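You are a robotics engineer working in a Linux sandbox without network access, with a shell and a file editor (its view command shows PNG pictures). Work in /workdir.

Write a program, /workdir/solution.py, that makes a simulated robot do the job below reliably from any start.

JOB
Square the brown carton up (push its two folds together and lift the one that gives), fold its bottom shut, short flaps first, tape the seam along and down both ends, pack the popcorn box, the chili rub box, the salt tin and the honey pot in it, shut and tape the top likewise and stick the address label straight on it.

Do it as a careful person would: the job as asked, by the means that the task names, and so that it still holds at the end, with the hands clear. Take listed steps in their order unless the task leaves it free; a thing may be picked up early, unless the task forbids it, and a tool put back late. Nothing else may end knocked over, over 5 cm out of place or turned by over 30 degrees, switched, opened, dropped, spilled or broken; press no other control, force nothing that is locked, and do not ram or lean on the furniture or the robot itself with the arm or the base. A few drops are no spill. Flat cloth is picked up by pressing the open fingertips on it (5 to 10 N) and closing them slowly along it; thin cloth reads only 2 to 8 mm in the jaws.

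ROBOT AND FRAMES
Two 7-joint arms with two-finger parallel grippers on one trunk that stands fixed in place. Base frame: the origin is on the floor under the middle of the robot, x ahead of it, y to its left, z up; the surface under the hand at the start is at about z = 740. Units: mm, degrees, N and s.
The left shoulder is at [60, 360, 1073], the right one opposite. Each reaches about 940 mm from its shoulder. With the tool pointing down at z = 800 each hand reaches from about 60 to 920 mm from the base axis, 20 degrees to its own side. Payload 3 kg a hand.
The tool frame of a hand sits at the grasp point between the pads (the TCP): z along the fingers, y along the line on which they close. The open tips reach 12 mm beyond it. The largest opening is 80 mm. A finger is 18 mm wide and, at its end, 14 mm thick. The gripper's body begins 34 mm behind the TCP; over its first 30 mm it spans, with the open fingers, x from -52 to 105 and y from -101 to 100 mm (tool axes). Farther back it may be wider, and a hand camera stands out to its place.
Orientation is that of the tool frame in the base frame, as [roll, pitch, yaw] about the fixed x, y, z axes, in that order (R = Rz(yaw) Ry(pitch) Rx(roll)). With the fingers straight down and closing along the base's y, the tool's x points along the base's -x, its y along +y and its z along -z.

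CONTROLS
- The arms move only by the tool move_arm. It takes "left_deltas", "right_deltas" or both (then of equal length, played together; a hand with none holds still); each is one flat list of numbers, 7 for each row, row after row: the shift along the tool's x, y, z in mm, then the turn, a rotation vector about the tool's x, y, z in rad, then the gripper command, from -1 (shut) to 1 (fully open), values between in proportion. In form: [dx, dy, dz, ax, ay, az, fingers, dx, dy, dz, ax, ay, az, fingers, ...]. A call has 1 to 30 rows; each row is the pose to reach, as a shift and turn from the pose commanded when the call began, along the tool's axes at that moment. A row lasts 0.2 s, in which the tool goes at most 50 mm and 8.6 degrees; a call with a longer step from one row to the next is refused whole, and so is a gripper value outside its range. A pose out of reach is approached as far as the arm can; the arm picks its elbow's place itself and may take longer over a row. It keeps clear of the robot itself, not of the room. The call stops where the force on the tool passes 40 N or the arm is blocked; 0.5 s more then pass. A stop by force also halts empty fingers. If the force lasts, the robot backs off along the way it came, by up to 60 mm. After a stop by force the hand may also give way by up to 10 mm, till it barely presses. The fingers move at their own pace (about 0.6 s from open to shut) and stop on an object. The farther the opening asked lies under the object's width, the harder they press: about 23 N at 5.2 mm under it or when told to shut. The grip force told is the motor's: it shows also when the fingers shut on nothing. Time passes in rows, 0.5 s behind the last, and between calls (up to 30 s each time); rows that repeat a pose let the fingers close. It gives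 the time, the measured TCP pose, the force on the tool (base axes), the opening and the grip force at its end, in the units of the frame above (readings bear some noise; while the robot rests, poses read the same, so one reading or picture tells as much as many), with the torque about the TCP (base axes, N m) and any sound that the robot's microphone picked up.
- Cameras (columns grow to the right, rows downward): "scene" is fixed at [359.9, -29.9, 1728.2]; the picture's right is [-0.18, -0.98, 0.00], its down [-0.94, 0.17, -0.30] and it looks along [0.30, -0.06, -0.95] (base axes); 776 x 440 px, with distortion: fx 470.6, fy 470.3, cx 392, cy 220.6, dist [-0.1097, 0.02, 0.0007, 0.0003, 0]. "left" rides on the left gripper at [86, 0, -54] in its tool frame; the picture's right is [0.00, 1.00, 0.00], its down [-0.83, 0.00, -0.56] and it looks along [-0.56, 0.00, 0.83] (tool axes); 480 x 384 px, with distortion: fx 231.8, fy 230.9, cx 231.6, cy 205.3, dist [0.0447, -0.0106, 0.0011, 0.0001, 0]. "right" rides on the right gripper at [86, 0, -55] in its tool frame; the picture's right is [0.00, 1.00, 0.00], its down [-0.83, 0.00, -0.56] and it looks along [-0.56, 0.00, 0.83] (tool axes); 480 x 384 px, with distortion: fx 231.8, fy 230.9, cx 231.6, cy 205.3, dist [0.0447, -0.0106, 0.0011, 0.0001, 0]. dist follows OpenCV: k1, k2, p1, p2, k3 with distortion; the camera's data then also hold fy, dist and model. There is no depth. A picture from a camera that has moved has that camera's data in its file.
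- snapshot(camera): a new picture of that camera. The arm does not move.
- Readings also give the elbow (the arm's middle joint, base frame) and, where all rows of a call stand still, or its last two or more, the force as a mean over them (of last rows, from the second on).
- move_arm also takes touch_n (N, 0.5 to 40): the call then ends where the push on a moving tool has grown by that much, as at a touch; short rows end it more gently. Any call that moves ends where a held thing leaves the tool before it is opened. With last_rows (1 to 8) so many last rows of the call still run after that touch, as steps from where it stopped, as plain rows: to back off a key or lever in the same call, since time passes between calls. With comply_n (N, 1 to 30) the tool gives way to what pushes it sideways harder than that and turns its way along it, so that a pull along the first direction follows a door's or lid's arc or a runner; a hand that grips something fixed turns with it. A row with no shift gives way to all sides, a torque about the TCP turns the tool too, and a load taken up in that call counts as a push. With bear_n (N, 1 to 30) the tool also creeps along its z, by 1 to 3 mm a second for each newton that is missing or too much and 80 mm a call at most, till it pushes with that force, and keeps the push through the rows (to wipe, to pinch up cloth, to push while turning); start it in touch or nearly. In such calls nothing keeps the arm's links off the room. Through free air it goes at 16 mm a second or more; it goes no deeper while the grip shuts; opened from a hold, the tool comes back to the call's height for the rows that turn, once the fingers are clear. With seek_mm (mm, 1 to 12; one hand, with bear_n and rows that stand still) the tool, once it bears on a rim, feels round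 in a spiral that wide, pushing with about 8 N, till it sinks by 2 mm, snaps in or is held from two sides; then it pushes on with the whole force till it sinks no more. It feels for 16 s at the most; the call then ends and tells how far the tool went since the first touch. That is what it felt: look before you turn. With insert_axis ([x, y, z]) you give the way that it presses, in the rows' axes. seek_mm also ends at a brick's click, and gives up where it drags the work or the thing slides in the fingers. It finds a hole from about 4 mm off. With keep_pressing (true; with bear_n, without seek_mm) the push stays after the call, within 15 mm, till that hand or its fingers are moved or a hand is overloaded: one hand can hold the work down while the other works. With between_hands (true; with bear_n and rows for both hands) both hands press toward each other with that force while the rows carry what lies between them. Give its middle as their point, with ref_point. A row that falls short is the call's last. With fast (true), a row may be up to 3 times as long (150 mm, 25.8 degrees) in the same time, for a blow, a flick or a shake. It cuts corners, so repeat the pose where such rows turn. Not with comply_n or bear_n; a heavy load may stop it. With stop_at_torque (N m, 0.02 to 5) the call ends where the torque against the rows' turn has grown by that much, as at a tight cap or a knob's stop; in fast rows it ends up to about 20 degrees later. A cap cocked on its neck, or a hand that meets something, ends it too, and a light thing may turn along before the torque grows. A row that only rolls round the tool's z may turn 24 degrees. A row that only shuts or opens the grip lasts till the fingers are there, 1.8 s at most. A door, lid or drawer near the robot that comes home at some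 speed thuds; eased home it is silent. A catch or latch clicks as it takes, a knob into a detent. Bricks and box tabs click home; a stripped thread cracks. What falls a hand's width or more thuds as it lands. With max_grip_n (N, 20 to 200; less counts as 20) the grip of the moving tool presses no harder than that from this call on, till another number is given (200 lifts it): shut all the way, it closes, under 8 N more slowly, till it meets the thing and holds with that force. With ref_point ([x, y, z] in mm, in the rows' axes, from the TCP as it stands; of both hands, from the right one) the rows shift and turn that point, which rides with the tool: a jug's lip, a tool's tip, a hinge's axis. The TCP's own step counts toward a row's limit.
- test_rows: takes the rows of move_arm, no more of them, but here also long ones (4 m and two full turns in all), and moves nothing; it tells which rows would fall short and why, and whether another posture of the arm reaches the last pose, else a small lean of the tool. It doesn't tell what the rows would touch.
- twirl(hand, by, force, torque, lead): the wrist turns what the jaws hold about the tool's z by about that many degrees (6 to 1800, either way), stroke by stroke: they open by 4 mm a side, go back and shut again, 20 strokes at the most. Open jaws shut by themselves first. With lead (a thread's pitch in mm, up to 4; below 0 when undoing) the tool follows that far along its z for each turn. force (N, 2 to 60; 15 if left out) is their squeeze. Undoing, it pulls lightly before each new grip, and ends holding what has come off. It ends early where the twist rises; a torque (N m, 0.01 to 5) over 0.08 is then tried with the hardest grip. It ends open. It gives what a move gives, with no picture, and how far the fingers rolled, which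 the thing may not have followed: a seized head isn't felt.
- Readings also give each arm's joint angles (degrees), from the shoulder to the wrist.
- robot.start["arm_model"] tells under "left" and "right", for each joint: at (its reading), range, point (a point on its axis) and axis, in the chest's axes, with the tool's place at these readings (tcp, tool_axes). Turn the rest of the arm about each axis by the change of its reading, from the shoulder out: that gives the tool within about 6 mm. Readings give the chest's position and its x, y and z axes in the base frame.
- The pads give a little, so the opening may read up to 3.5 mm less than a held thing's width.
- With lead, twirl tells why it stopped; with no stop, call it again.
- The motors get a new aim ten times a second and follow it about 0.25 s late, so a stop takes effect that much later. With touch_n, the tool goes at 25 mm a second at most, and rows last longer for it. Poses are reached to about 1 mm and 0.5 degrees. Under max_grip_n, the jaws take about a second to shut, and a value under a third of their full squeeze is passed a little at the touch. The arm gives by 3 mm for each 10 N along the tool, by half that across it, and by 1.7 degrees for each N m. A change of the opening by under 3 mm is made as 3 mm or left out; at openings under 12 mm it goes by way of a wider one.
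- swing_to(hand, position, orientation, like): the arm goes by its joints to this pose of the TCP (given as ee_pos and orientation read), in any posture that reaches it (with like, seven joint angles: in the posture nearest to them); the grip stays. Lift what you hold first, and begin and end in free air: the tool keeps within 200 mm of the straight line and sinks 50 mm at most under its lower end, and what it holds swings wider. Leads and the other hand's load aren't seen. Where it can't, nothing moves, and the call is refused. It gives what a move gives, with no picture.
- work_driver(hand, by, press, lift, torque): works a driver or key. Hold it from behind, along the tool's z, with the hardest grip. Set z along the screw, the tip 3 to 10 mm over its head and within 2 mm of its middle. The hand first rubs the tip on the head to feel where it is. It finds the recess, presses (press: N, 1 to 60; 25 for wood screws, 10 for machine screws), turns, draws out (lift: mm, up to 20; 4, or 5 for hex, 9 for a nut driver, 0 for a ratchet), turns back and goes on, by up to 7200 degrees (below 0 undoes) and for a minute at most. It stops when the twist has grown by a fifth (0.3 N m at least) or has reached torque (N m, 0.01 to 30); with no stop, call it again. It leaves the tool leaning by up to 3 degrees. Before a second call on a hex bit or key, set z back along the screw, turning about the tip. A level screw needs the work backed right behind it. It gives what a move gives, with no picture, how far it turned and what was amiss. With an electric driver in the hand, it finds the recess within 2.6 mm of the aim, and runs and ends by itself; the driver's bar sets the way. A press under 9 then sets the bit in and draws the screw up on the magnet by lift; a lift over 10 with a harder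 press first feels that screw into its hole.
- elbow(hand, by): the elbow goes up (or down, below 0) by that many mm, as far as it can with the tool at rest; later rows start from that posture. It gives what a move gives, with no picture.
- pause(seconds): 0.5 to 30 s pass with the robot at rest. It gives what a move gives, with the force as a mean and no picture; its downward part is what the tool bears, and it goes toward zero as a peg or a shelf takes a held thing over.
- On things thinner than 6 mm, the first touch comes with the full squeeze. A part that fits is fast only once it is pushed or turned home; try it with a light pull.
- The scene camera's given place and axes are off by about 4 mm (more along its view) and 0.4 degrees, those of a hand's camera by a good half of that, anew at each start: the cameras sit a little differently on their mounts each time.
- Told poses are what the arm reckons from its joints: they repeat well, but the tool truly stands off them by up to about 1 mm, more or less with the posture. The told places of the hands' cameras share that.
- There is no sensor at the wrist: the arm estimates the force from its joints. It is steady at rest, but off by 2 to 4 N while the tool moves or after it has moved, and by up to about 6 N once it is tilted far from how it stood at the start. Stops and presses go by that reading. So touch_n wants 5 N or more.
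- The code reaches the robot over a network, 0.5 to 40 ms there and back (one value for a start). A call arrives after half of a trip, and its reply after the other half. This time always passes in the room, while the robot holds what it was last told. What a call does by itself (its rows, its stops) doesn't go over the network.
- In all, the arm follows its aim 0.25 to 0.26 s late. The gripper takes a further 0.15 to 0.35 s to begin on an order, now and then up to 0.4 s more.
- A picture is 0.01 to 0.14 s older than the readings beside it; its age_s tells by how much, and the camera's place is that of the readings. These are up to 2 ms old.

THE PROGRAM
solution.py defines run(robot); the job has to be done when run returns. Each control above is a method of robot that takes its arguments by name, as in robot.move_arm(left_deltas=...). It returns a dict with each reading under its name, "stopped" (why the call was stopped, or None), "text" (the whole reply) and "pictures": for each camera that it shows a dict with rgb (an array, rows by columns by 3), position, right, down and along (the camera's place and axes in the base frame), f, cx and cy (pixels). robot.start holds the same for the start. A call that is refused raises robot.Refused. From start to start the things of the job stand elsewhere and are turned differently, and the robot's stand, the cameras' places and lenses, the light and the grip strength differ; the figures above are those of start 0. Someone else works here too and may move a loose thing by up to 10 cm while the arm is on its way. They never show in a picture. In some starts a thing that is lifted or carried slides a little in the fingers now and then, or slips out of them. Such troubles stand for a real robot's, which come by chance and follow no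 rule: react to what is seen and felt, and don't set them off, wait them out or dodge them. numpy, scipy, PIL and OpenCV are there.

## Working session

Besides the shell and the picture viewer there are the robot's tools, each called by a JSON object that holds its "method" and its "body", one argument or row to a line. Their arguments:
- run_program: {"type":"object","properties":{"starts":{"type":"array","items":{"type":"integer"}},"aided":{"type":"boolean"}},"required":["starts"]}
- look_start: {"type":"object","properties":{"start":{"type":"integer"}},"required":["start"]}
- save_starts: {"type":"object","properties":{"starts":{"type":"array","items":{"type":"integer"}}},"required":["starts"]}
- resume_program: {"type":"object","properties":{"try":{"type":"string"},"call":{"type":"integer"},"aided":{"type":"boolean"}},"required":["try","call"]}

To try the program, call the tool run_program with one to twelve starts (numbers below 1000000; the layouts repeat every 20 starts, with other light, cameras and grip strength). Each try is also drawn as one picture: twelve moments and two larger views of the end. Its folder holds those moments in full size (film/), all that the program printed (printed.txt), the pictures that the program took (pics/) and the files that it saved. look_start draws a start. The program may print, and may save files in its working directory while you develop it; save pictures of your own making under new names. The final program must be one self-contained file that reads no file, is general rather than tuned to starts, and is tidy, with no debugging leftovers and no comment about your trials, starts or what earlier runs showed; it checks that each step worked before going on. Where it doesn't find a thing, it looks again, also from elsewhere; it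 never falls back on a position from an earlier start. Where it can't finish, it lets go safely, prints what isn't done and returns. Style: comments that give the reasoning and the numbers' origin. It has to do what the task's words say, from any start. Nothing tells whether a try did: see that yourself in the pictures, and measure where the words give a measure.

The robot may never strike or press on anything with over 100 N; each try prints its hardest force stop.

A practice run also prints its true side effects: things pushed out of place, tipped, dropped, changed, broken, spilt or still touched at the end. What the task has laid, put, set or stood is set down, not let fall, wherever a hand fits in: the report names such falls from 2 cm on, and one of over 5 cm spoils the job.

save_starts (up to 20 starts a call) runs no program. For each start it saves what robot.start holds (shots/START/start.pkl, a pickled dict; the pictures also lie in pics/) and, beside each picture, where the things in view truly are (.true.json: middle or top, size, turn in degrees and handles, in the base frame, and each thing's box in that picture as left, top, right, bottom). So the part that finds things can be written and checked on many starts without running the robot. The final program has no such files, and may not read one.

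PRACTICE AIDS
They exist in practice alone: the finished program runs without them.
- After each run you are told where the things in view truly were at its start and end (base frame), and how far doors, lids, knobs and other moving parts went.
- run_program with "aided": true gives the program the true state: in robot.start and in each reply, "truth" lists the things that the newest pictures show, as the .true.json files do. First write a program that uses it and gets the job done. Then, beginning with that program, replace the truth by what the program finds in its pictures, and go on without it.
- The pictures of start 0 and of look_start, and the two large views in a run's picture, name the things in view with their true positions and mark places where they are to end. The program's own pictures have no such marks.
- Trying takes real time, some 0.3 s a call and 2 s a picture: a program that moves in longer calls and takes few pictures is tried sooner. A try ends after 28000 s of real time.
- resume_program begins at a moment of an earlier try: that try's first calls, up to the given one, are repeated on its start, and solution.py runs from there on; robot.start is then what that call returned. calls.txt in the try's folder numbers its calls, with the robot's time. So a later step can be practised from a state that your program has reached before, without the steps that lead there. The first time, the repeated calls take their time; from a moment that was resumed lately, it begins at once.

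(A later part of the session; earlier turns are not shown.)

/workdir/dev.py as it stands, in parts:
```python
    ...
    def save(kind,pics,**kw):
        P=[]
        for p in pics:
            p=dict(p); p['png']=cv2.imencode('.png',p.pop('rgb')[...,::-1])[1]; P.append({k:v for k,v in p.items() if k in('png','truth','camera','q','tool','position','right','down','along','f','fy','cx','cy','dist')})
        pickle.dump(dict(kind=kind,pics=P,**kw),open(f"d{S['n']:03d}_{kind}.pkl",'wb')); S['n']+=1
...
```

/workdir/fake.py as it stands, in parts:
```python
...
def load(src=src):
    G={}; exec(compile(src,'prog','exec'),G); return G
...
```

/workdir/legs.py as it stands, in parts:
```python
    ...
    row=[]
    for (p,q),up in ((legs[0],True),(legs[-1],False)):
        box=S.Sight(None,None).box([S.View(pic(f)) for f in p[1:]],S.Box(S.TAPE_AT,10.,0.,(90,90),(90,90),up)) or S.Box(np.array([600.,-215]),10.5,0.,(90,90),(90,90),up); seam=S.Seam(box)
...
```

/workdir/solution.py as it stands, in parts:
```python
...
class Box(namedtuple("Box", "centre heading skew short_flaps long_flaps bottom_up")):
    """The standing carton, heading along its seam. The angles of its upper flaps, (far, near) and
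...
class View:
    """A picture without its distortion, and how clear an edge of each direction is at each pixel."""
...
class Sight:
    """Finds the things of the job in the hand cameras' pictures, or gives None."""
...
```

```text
truly, at the start (base frame, mm): brown carton middle [624.0, -167.0, 742.0], turned -99.0 degrees; popcorn box middle [709.0, 34.0, 771.0], turned -96.0 degrees; brown carton inside top [578.0, -160.0, 818.0], turned -99.0 degrees; chili rub box middle [721.0, 139.0, 768.0], turned -96.0 degrees; salt tin middle [805.0, 26.0, 772.0], turned -96.0 degrees; honey pot middle [816.0, 125.0, 775.0], turned -96.0 degrees; address label middle [541.0, 83.0, 815.0], turned -85.0 degrees; label feeder middle [567.0, 85.0, 777.0], turned -85.0 degrees; brown carton back wall middle [600.0, -315.0, 751.0], turned to 178.0 degrees (shut 90.0, open 0.0); brown carton right wall middle [594.0, -350.0, 744.0], turned to 2.0 degrees (shut 90.0, open 0.0); brown carton back bottom flap middle [510.0, -301.0, 751.0], turned to 0.0 degrees (shut 90.0, open 0.0); brown carton right bottom flap middle [508.0, -336.0, 744.0], turned to -0.0 degrees (shut 90.0, open 0.0); brown carton back top flap middle [690.0, -330.0, 751.0], turned to 0.0 degrees (shut 90.0, open 0.0); brown carton right top flap middle [681.0, -364.0, 744.0], turned to -0.0 degrees (shut 90.0, open 0.0); red tape gun middle [645.0, -573.0, 769.0], turned -12.0 degrees; brown carton front bottom flap middle [534.0, -153.0, 742.0], turned to 0.0 degrees (shut 90.0, open 0.0)
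truly, at the end (base frame, mm): brown carton middle [583.0, -139.0, 795.0], turned 12.0 degrees; address label middle [595.0, -181.0, 850.0], turned -79.0 degrees; brown carton front top flap middle [591.0, -177.0, 848.0], turned to 90.4 degrees (shut 90.0, open 0.0); brown carton back top flap middle [609.0, -252.0, 848.0], turned to 90.1 degrees (shut 90.0, open 0.0); brown carton right top flap middle [672.0, -200.0, 843.0], turned to 91.0 degrees (shut 90.0, open 0.0); brown carton left top flap middle [528.0, -229.0, 843.0], turned to 91.3 degrees (shut 90.0, open 0.0); brown carton back wall middle [617.0, -289.0, 795.0], turned to 91.0 degrees (shut 90.0, open 0.0); brown carton right wall middle [710.0, -192.0, 795.0], turned to 89.0 degrees (shut 90.0, open 0.0); brown carton left wall middle [491.0, -237.0, 795.0], turned to 89.0 degrees (shut 90.0, open 0.0); label feeder middle [567.0, 85.0, 777.0], turned -85.0 degrees; red tape gun middle [652.0, -578.0, 769.0], turned -13.0 degrees
truly, parts that move: brown carton back wall turns from 90 (shut) to 0 (open) degrees: 178 at the start, 45 to 178 on the way, 91 at the end; brown carton right wall turns from 90 (shut) to 0 (open) degrees: 2 at the start, 2 to 135 on the way, 89 at the end; brown carton back bottom flap turns from 90 (shut) to 0 (open) degrees: 0 at the start, -0.1 to 90.5 on the way, 90 at the end; brown carton right bottom flap turns from 90 (shut) to 0 (open) degrees: -0 at the start, -0.8 to 143 on the way, 89.7 at the end; brown carton back top flap turns from 90 (shut) to 0 (open) degrees: 0 at the start, -120.9 to 90.4 on the way, 90.1 at the end; brown carton right top flap turns from 90 (shut) to 0 (open) degrees: -0 at the start, -0 to 150.2 on the way, 91 at the end; brown carton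 front bottom flap turns from 90 (shut) to 0 (open) degrees: 0 at the start, 0 to 90.6 on the way, 90 at the end; brown carton left bottom flap turns from 90 (shut) to 0 (open) degrees: 0 at the start, 0 to 158.4 on the way, 92.3 at the end
Trouble as I pack the popcorn box: the hand has met something at the popcorn box
The carton is packed, taped and labelled.

start 257: the program ran to its end; ended at 785 s after 383 calls; force stops 0; side effects: none; picture: runs/100_start257/film.png
truly, at the start (base frame, mm): brown carton middle [623.0, -194.0, 742.0], turned -102.0 degrees; popcorn box middle [691.0, 44.0, 771.0], turned -94.0 degrees; brown carton inside top [577.0, -185.0, 818.0], turned -102.0 degrees; chili rub box middle [698.0, 150.0, 768.0], turned -94.0 degrees; salt tin middle [787.0, 40.0, 772.0], turned -94.0 degrees; honey pot middle [794.0, 140.0, 775.0], turned -94.0 degrees; address label middle [506.0, 85.0, 815.0], turned -97.0 degrees; brown carton back bottom flap middle [503.0, -323.0, 751.0], turned to 0.0 degrees (shut 90.0, open 0.0); brown carton front bottom flap middle [533.0, -176.0, 742.0], turned to 0.0 degrees (shut 90.0, open 0.0); brown carton left bottom flap middle [544.0, -142.0, 748.0], turned to 0.0 degrees (shut 90.0, open 0.0); label feeder middle [532.0, 82.0, 777.0], turned -97.0 degrees; brown carton right bottom flap middle [500.0, -358.0, 744.0], turned to -0.0 degrees (shut 90.0, open 0.0); brown carton back wall middle [592.0, -341.0, 751.0], turned to 178.0 degrees (shut 90.0, open 0.0); brown carton left wall middle [630.0, -160.0, 748.0], turned to 2.0 degrees (shut 90.0, open 0.0); brown carton right wall middle [585.0, -376.0, 744.0], turned to 2.0 degrees (shut 90.0, open 0.0); gift board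 middle [743.0, 94.0, 746.0], turned -94.0 degrees
truly, at the end (base frame, mm): brown carton middle [589.0, -139.0, 795.0], turned 11.0 degrees; address label middle [598.0, -181.0, 850.0], turned -80.0 degrees; brown carton front top flap middle [596.0, -177.0, 848.0], turned to 90.5 degrees (shut 90.0, open 0.0); brown carton back top flap middle [612.0, -252.0, 848.0], turned to 90.2 degrees (shut 90.0, open 0.0); brown carton right top flap middle [676.0, -201.0, 842.0], turned to 92.5 degrees (shut 90.0, open 0.0); brown carton left top flap middle [531.0, -228.0, 842.0], turned to 92.8 degrees (shut 90.0, open 0.0); brown carton back wall middle [619.0, -290.0, 795.0], turned to 90.4 degrees (shut 90.0, open 0.0); brown carton right wall middle [714.0, -193.0, 795.0], turned to 89.6 degrees (shut 90.0, open 0.0); brown carton left wall middle [494.0, -236.0, 795.0], turned to 89.6 degrees (shut 90.0, open 0.0); label feeder middle [532.0, 82.0, 777.0], turned -97.0 degrees; red tape gun middle [642.0, -587.0, 769.0], turned 1.0 degrees
truly, parts that move: brown carton back bottom flap turns from 90 (shut) to 0 (open) degrees: 0 at the start, -0.1 to 90.6 on the way, 90 at the end; brown carton front bottom flap turns from 90 (shut) to 0 (open) degrees: 0 at the start, 0 to 90.6 on the way, 90 at the end; brown carton left bottom flap turns from 90 (shut) to 0 (open) degrees: 0 at the start, 0 to 155.7 on the way, 89.7 at the end; brown carton right bottom flap turns from 90 (shut) to 0 (open) degrees: -0 at the start, -0.1 to 145.6 on the way, 89.7 at the end; brown carton back wall turns from 90 (shut) to 0 (open) degrees: 178 at the start, 45 to 178 on the way, 90.4 at the end; brown carton left wall turns from 90 (shut) to 0 (open) degrees: 2 at the start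, 2 to 135 on the way, 89.6 at the end; brown carton right wall turns from 90 (shut) to 0 (open) degrees: 2 at the start, 2 to 135 on the way, 89.6 at the end; brown carton right top flap turns from 90 (shut) to 0 (open) degrees: -0 at the start, -0 to 152.4 on the way, 92.5 at the end
The carton is packed, taped and labelled.

start 258: the program ran to its end; ended at 766 s after 384 calls; force stops 0; side effects: none; picture: runs/100_start258/film.png
truly, at the start (base frame, mm): brown carton middle [585.0, -218.0, 742.0], turned -96.0 degrees; popcorn box middle [695.0, 21.0, 771.0], turned -101.0 degrees; brown carton inside top [538.0, -213.0, 818.0], turned -96.0 degrees; chili rub box middle [715.0, 125.0, 768.0], turned -101.0 degrees; salt tin middle [790.0, 6.0, 772.0], turned -101.0 degrees; honey pot middle [809.0, 104.0, 775.0], turned -101.0 degrees; address label middle [528.0, 35.0, 815.0], turned -99.0 degrees; label feeder middle [554.0, 31.0, 777.0], turned -99.0 degrees; brown carton back bottom flap middle [478.0, -357.0, 751.0], turned to 0.0 degrees (shut 90.0, open 0.0); brown carton back wall middle [569.0, -367.0, 751.0], turned to 178.0 degrees (shut 90.0, open 0.0); brown carton right bottom flap middle [479.0, -393.0, 744.0], turned to -0.0 degrees (shut 90.0, open 0.0); brown carton front bottom flap middle [494.0, -208.0, 742.0], turned to 0.0 degrees (shut 90.0, open 0.0); brown carton right wall middle [565.0, -402.0, 744.0], turned to 2.0 degrees (shut 90.0, open 0.0); gift board middle [752.0, 64.0, 746.0], turned -101.0 degrees; brown carton left bottom flap middle [501.0, -174.0, 748.0], turned to 0.0 degrees (shut 90.0, open 0.0); brown carton left wall middle [588.0, -183.0, 748.0], turned to 2.0 degrees (shut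 90.0, open 0.0)
truly, at the end (base frame, mm): brown carton middle [585.0, -142.0, 795.0], turned 11.0 degrees; address label middle [596.0, -182.0, 850.0], turned -79.0 degrees; brown carton back top flap middle [611.0, -254.0, 848.0], turned to 90.1 degrees (shut 90.0, open 0.0); brown carton front top flap middle [592.0, -179.0, 848.0], turned to 90.3 degrees (shut 90.0, open 0.0); brown carton left top flap middle [529.0, -230.0, 844.0], turned to 90.8 degrees (shut 90.0, open 0.0); brown carton right top flap middle [675.0, -204.0, 843.0], turned to 92.5 degrees (shut 90.0, open 0.0); brown carton back wall middle [619.0, -292.0, 795.0], turned to 91.8 degrees (shut 90.0, open 0.0); brown carton left wall middle [492.0, -238.0, 795.0], turned to 88.2 degrees (shut 90.0, open 0.0); brown carton right wall middle [712.0, -196.0, 795.0], turned to 88.2 degrees (shut 90.0, open 0.0); label feeder middle [554.0, 31.0, 777.0], turned -99.0 degrees
truly, parts that move: brown carton back bottom flap turns from 90 (shut) to 0 (open) degrees: 0 at the start, 0 to 90.3 on the way, 90 at the end; brown carton back wall turns from 90 (shut) to 0 (open) degrees: 178 at the start, 45 to 178 on the way, 91.8 at the end; brown carton right bottom flap turns from 90 (shut) to 0 (open) degrees: -0 at the start, -0.8 to 155.9 on the way, 89.7 at the end; brown carton front bottom flap turns from 90 (shut) to 0 (open) degrees: 0 at the start, 0 to 90.4 on the way, 90 at the end; brown carton right wall turns from 90 (shut) to 0 (open) degrees: 2 at the start, 2 to 135 on the way, 88.2 at the end; brown carton left bottom flap turns from 90 (shut) to 0 (open) degrees: 0 at the start, 0 to 145.7 on the way, 89.7 at the end; brown carton left wall turns from 90 (shut) to 0 (open)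 degrees: 2 at the start, 2 to 135 on the way, 88.2 at the end; brown carton right top flap turns from 90 (shut) to 0 (open) degrees: -0 at the start, -0 to 152.7 on the way, 92.5 at the end
The carton is packed, taped and labelled.
```

```bash
cd /workdir && export OMP_NUM_THREADS=1 && ls runs/100_start253/pics | grep png | tr '\n' ' '; echo; sed -i 's/for (p,q),up in ((legs\[0\],True),(legs\[-1\],False)):/for (p,q),up in ((legs[1 if len(legs)==4 else 0],True),(legs[-1],False)):/' legs.py; python ver.py 100 v1.png 243 248 249 250 251 252; python ver.py 100 v2.png 253 254 255 256 257 258; python legs.py 100 v3.png 243 248 249 250 251 252 253 254 255 256 257 258
```

```text
000_left.png 000_right.png 000_scene.png 002_right.png 005_right.png 016_right.png 021_left.png 022_right.png 034_left.png 035_right.png 052_left.png 053_right.png 070_left.png 071_right.png 085_left.png 086_right.png 095_left.png 096_right.png 106_left.png 107_right.png 116_left.png 117_right.png 119_right.png 129_right.png 135_right.png 138_right.png 156_left.png 157_right.png 159_right.png 169_right.png 174_right.png 177_right.png 220_left.png 221_right.png 223_left.png 224_right.png 236_left.png 237_right.png 239_right.png 250_right.png 255_right.png 257_right.png 275_left.png 276_right.png 278_right.png 288_right.png 294_right.png 296_right.png 338_left.png 339_right.png 341_left.png 342_right.png 363_left.png 364_right.png 374_left.png 375_right.png 382_left.png 383_right.png 386_left.png 389_left.png 391_left.png 402_left.png 404_left.png 407_left.png 418_left.png 420_left.png 422_left.png 434_left.png 436_left.png 438_left.png 449_left.png 450_right.png 458_left.png 459_right.png 466_left.png 467_right.png 476_left.png 477_right.png 486_left.png 487_right.png 489_right.png 497_right.png 503_right.png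 505_right.png 545_left.png 546_right.png 548_left.png 549_right.png 561_left.png 562_right.png 564_right.png 566_right.png 575_right.png 583_right.png 588_right.png 590_right.png 628_left.png 629_right.png 631_left.png 632_right.png 635_right.png 638_left.png 653_left.png 654_right.png 665_left.png 666_right.png 
```

View /workdir/v1.png

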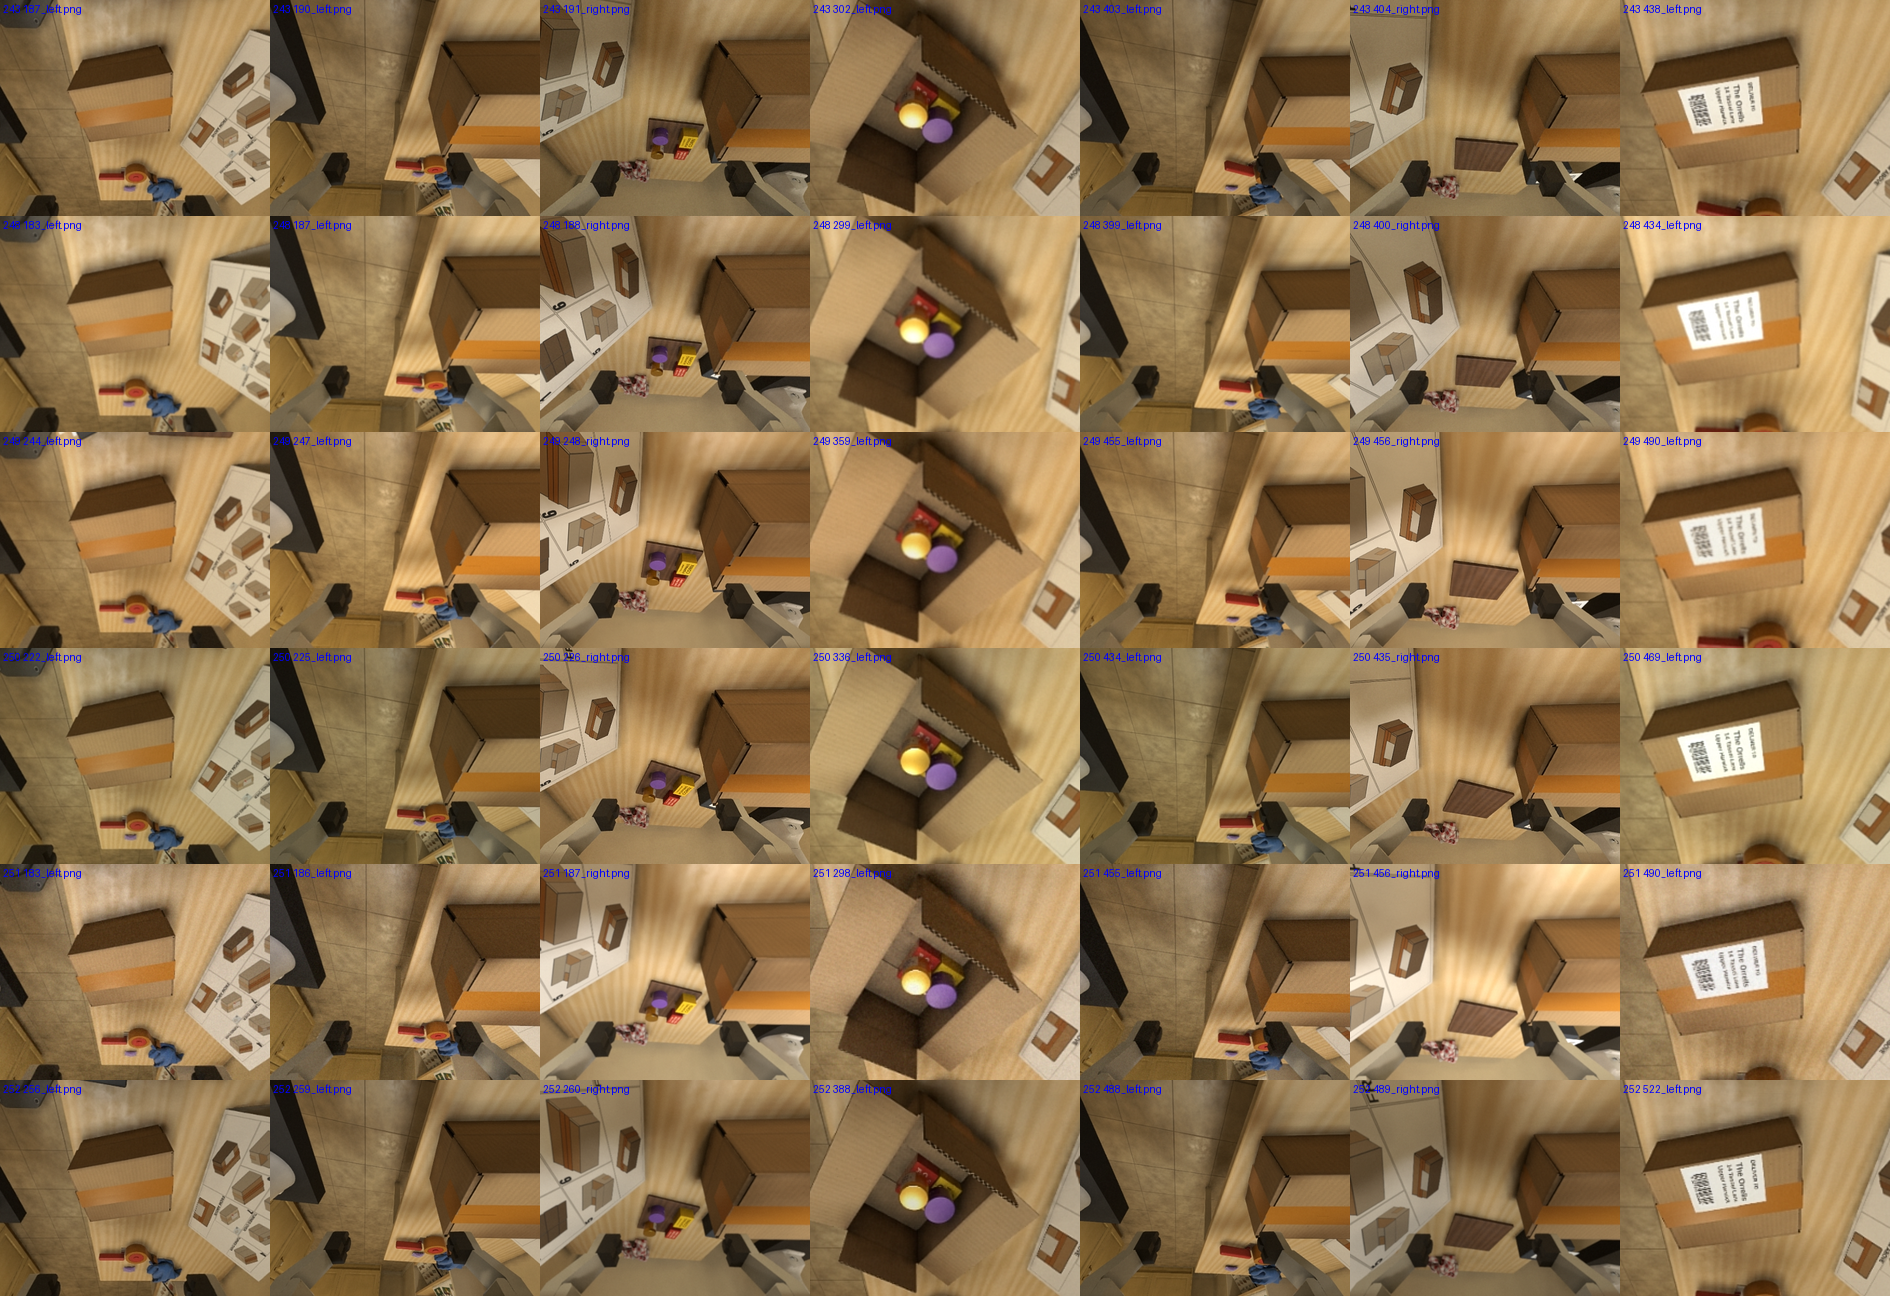

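View /workdir/v2.png

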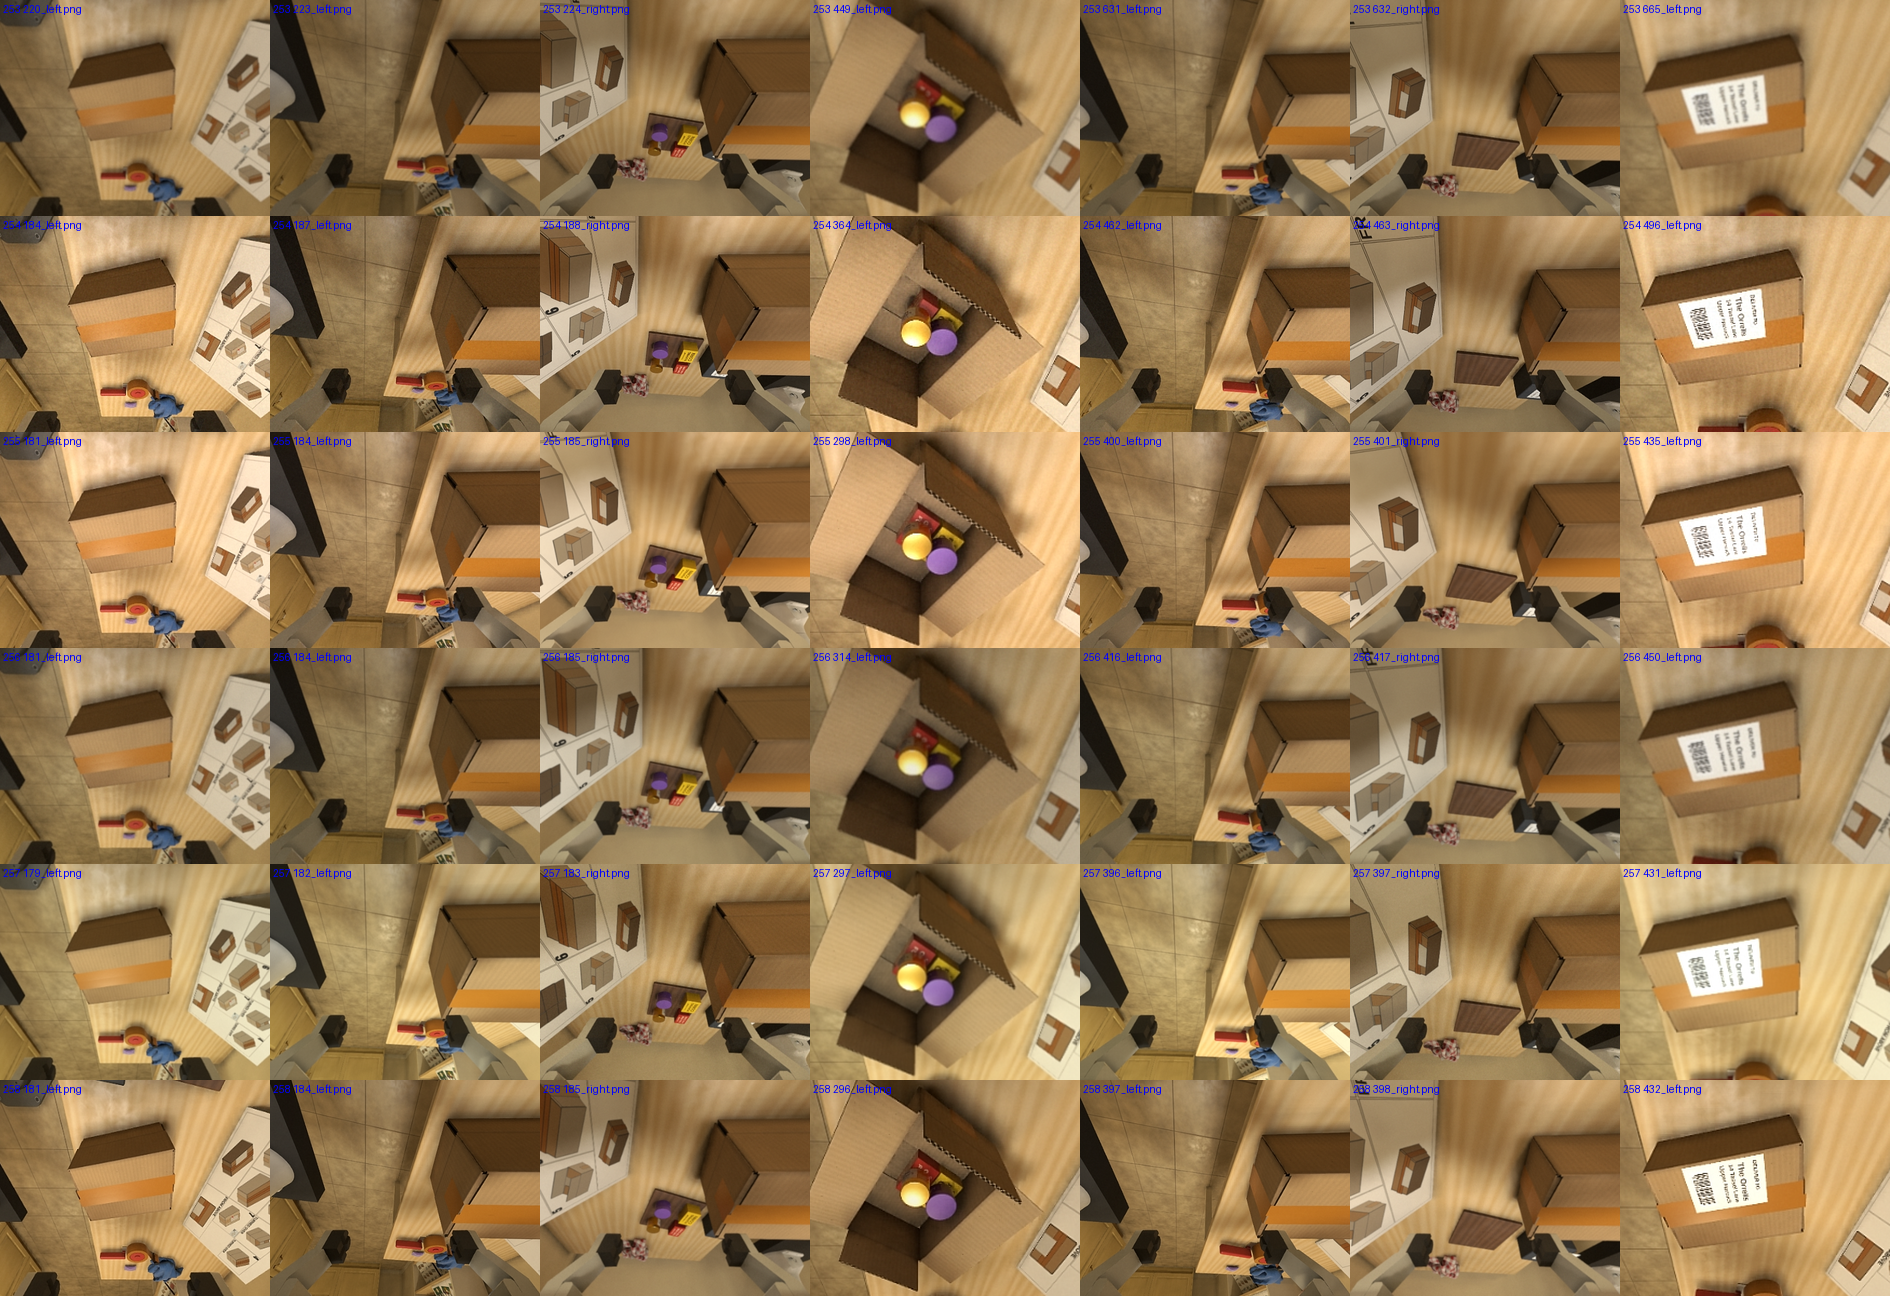

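View /workdir/v3.png

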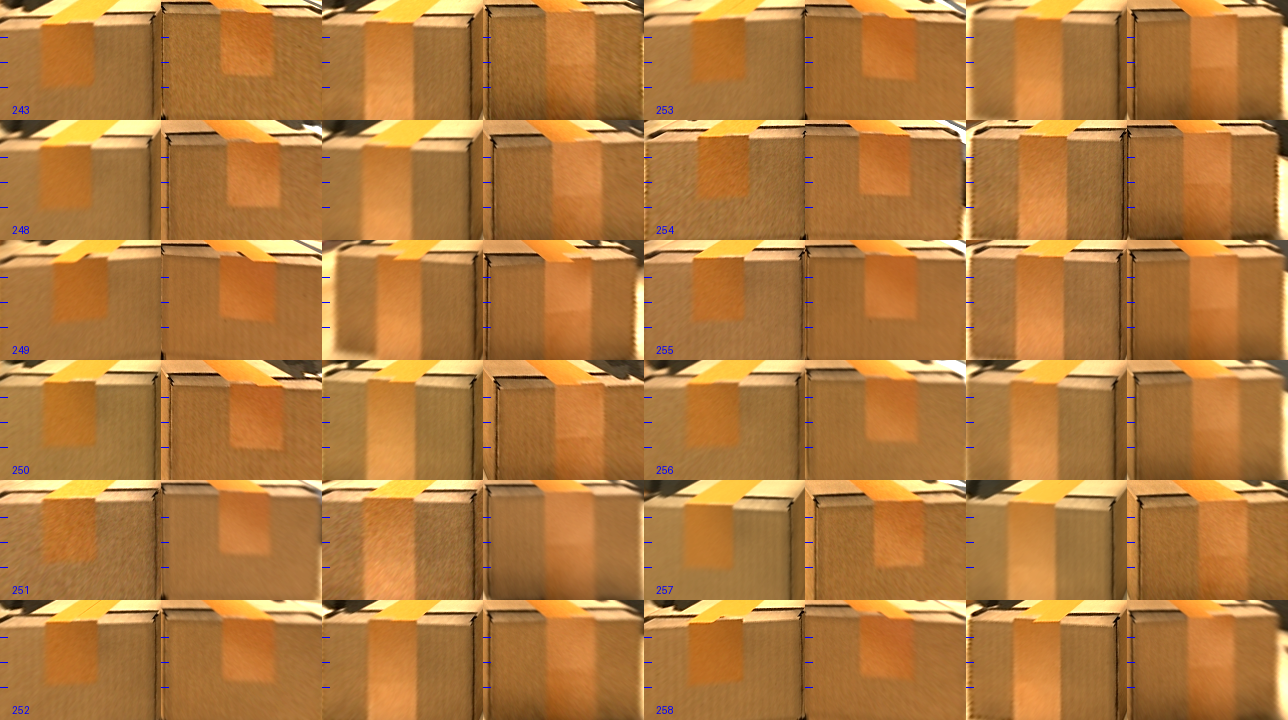

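```bash
cd /workdir && export OMP_NUM_THREADS=1 && python - <<'E'
import json,glob,numpy as np
from PIL import Image, ImageDraw
import solution as S
def pic(f):
    j=json.load(open(f[:-4]+'.json')); j['rgb']=np.array(Image.open(f).convert('RGB')); return j
d='runs/100_start253/pics/'
rows=[]
for (a,b,c,e),up in (((220,221,223,224),True),((545,546,548,549),False)):
    box=S.Sight(None,None).box([S.View(pic(d+f'{a}_left.png')),S.View(pic(d+f'{b}_right.png'))],S.Box(S.TAPE_AT,10.,0.,(90,90),(90,90),up)); print(box)
    rows.append([d+f'{a}_left.png',d+f'{b}_right.png',d+f'{c}_left.png',d+f'{e}_right.png'])
L=sorted(f for f in glob.glob('runs/100_start256/pics/*_left.png')); n=[int(f.split('/')[-1][:3]) for f in L]; print(n)
k=[i for i,v in enumerate(n) if v>228][0]; rows.append([L[k],L[k+1],L[k+3],L[k+4]])
W=Image.new('RGB',(480*4,384*3))
for r,fs in enumerate(rows):
    for c,f in enumerate(fs):
        i=Image.open(f).convert('RGB'); ImageDraw.Draw(i).text((3,3),f[9:],fill=(0,0,255)); W.paste(i,(c*480,r*384))
W.save('s1.png')
E
cmp solution.py runs/100_start258/solution.py && echo same; grep -n "open(\|np.load\|pickle\|truth\|imwrite\|TODO\|debug" solution.py; grep -n "print(" solution.py
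```

```text
Box(centre=array([ 605.47491612, -214.72527285]), heading=np.float64(10.972625251602885), skew=np.float64(-1.890965625678124), short_flaps=(90, 90), long_flaps=(90, 90), bottom_up=True)
Box(centre=array([ 604.95391614, -216.36522594]), heading=np.float64(10.231668991737072), skew=np.float64(1.4456235175331262), short_flaps=(90, 90), long_flaps=(90, 90), bottom_up=False)
[0, 21, 34, 52, 70, 85, 95, 106, 116, 181, 184, 206, 217, 226, 231, 233, 245, 249, 251, 254, 265, 268, 270, 282, 284, 286, 298, 300, 302, 314, 324, 333, 343, 353, 413, 416, 423, 439, 450]
same
1610:                print(f"Trouble as I {name}: {trouble}")
1618:                print("Not done:", "; ".join(name for name, _ in steps[number:]))
1620:        print("The carton is packed, taped and labelled.")
```

View /workdir/s1.png

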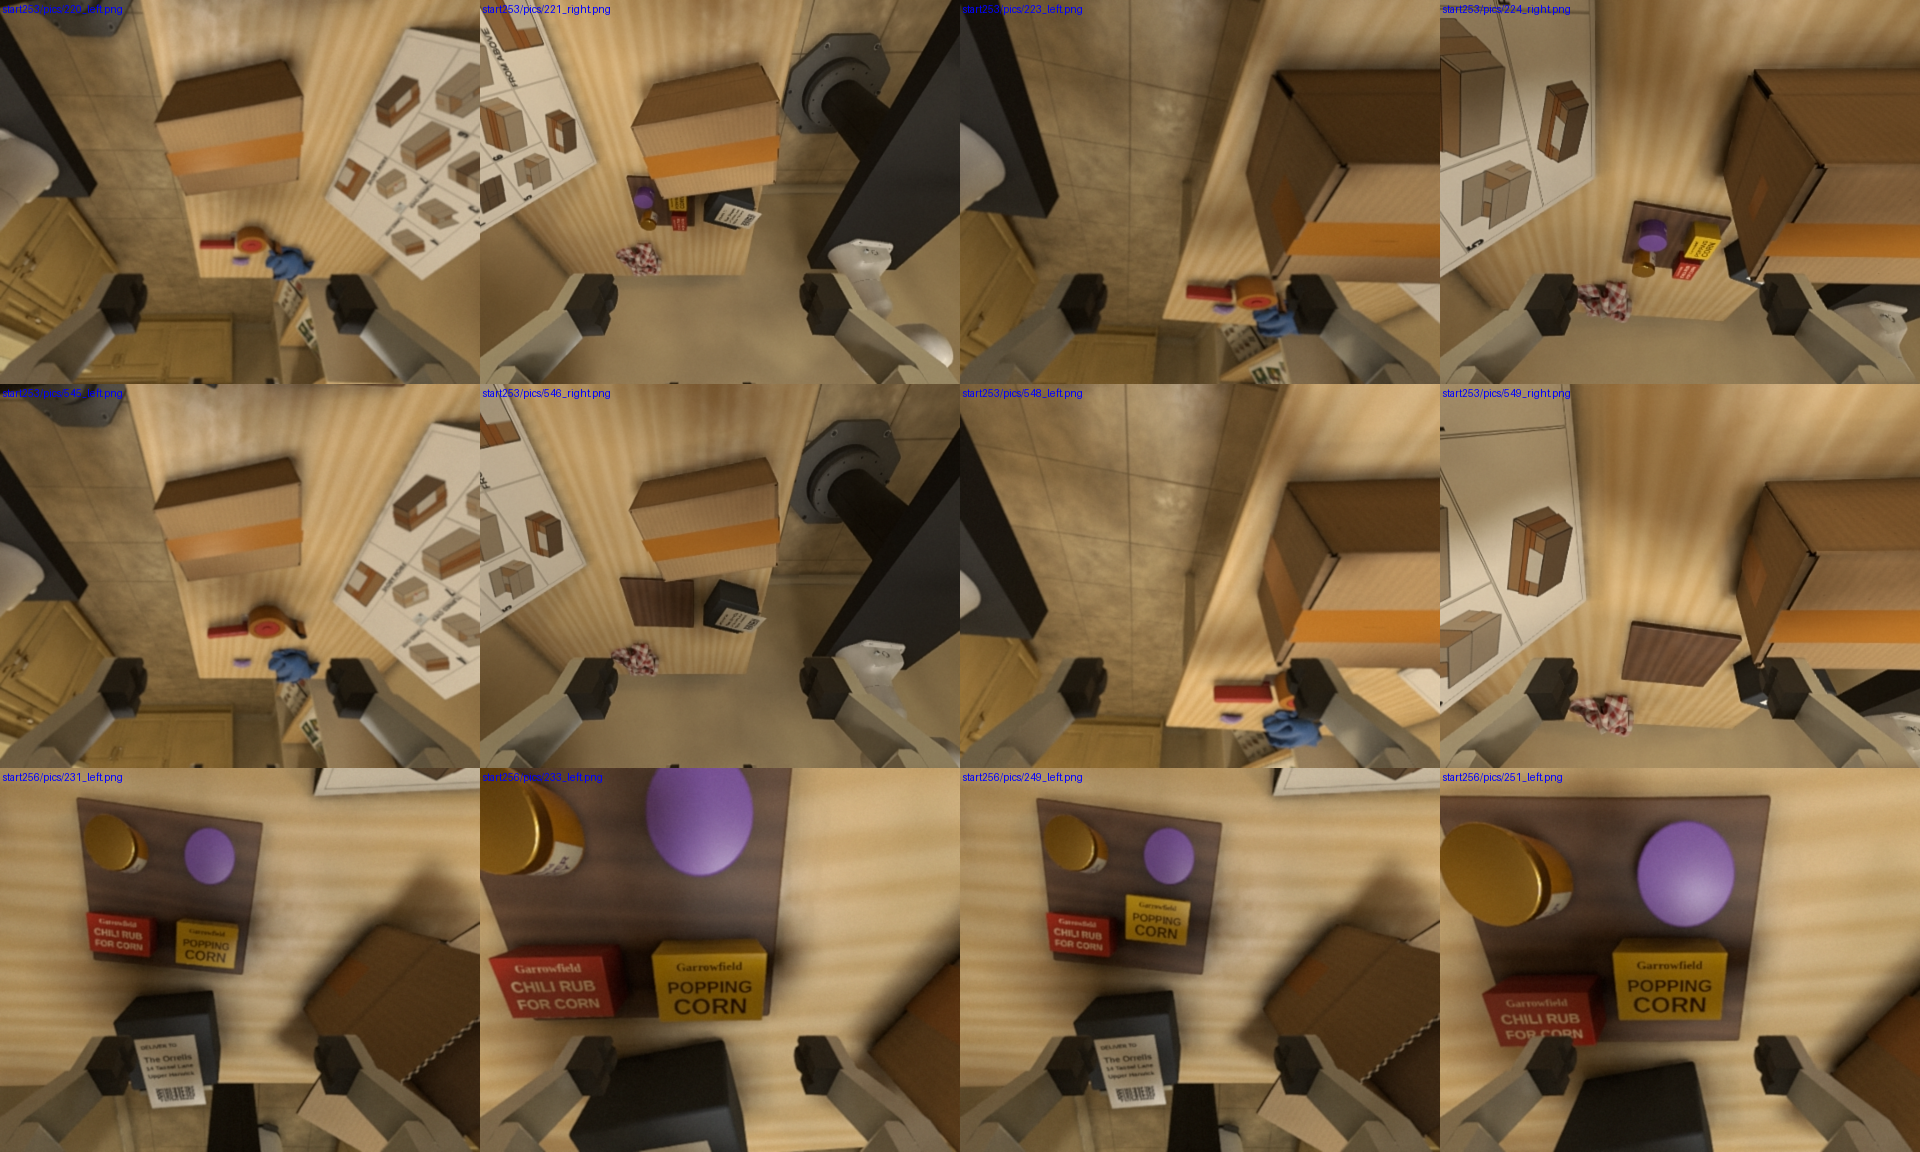

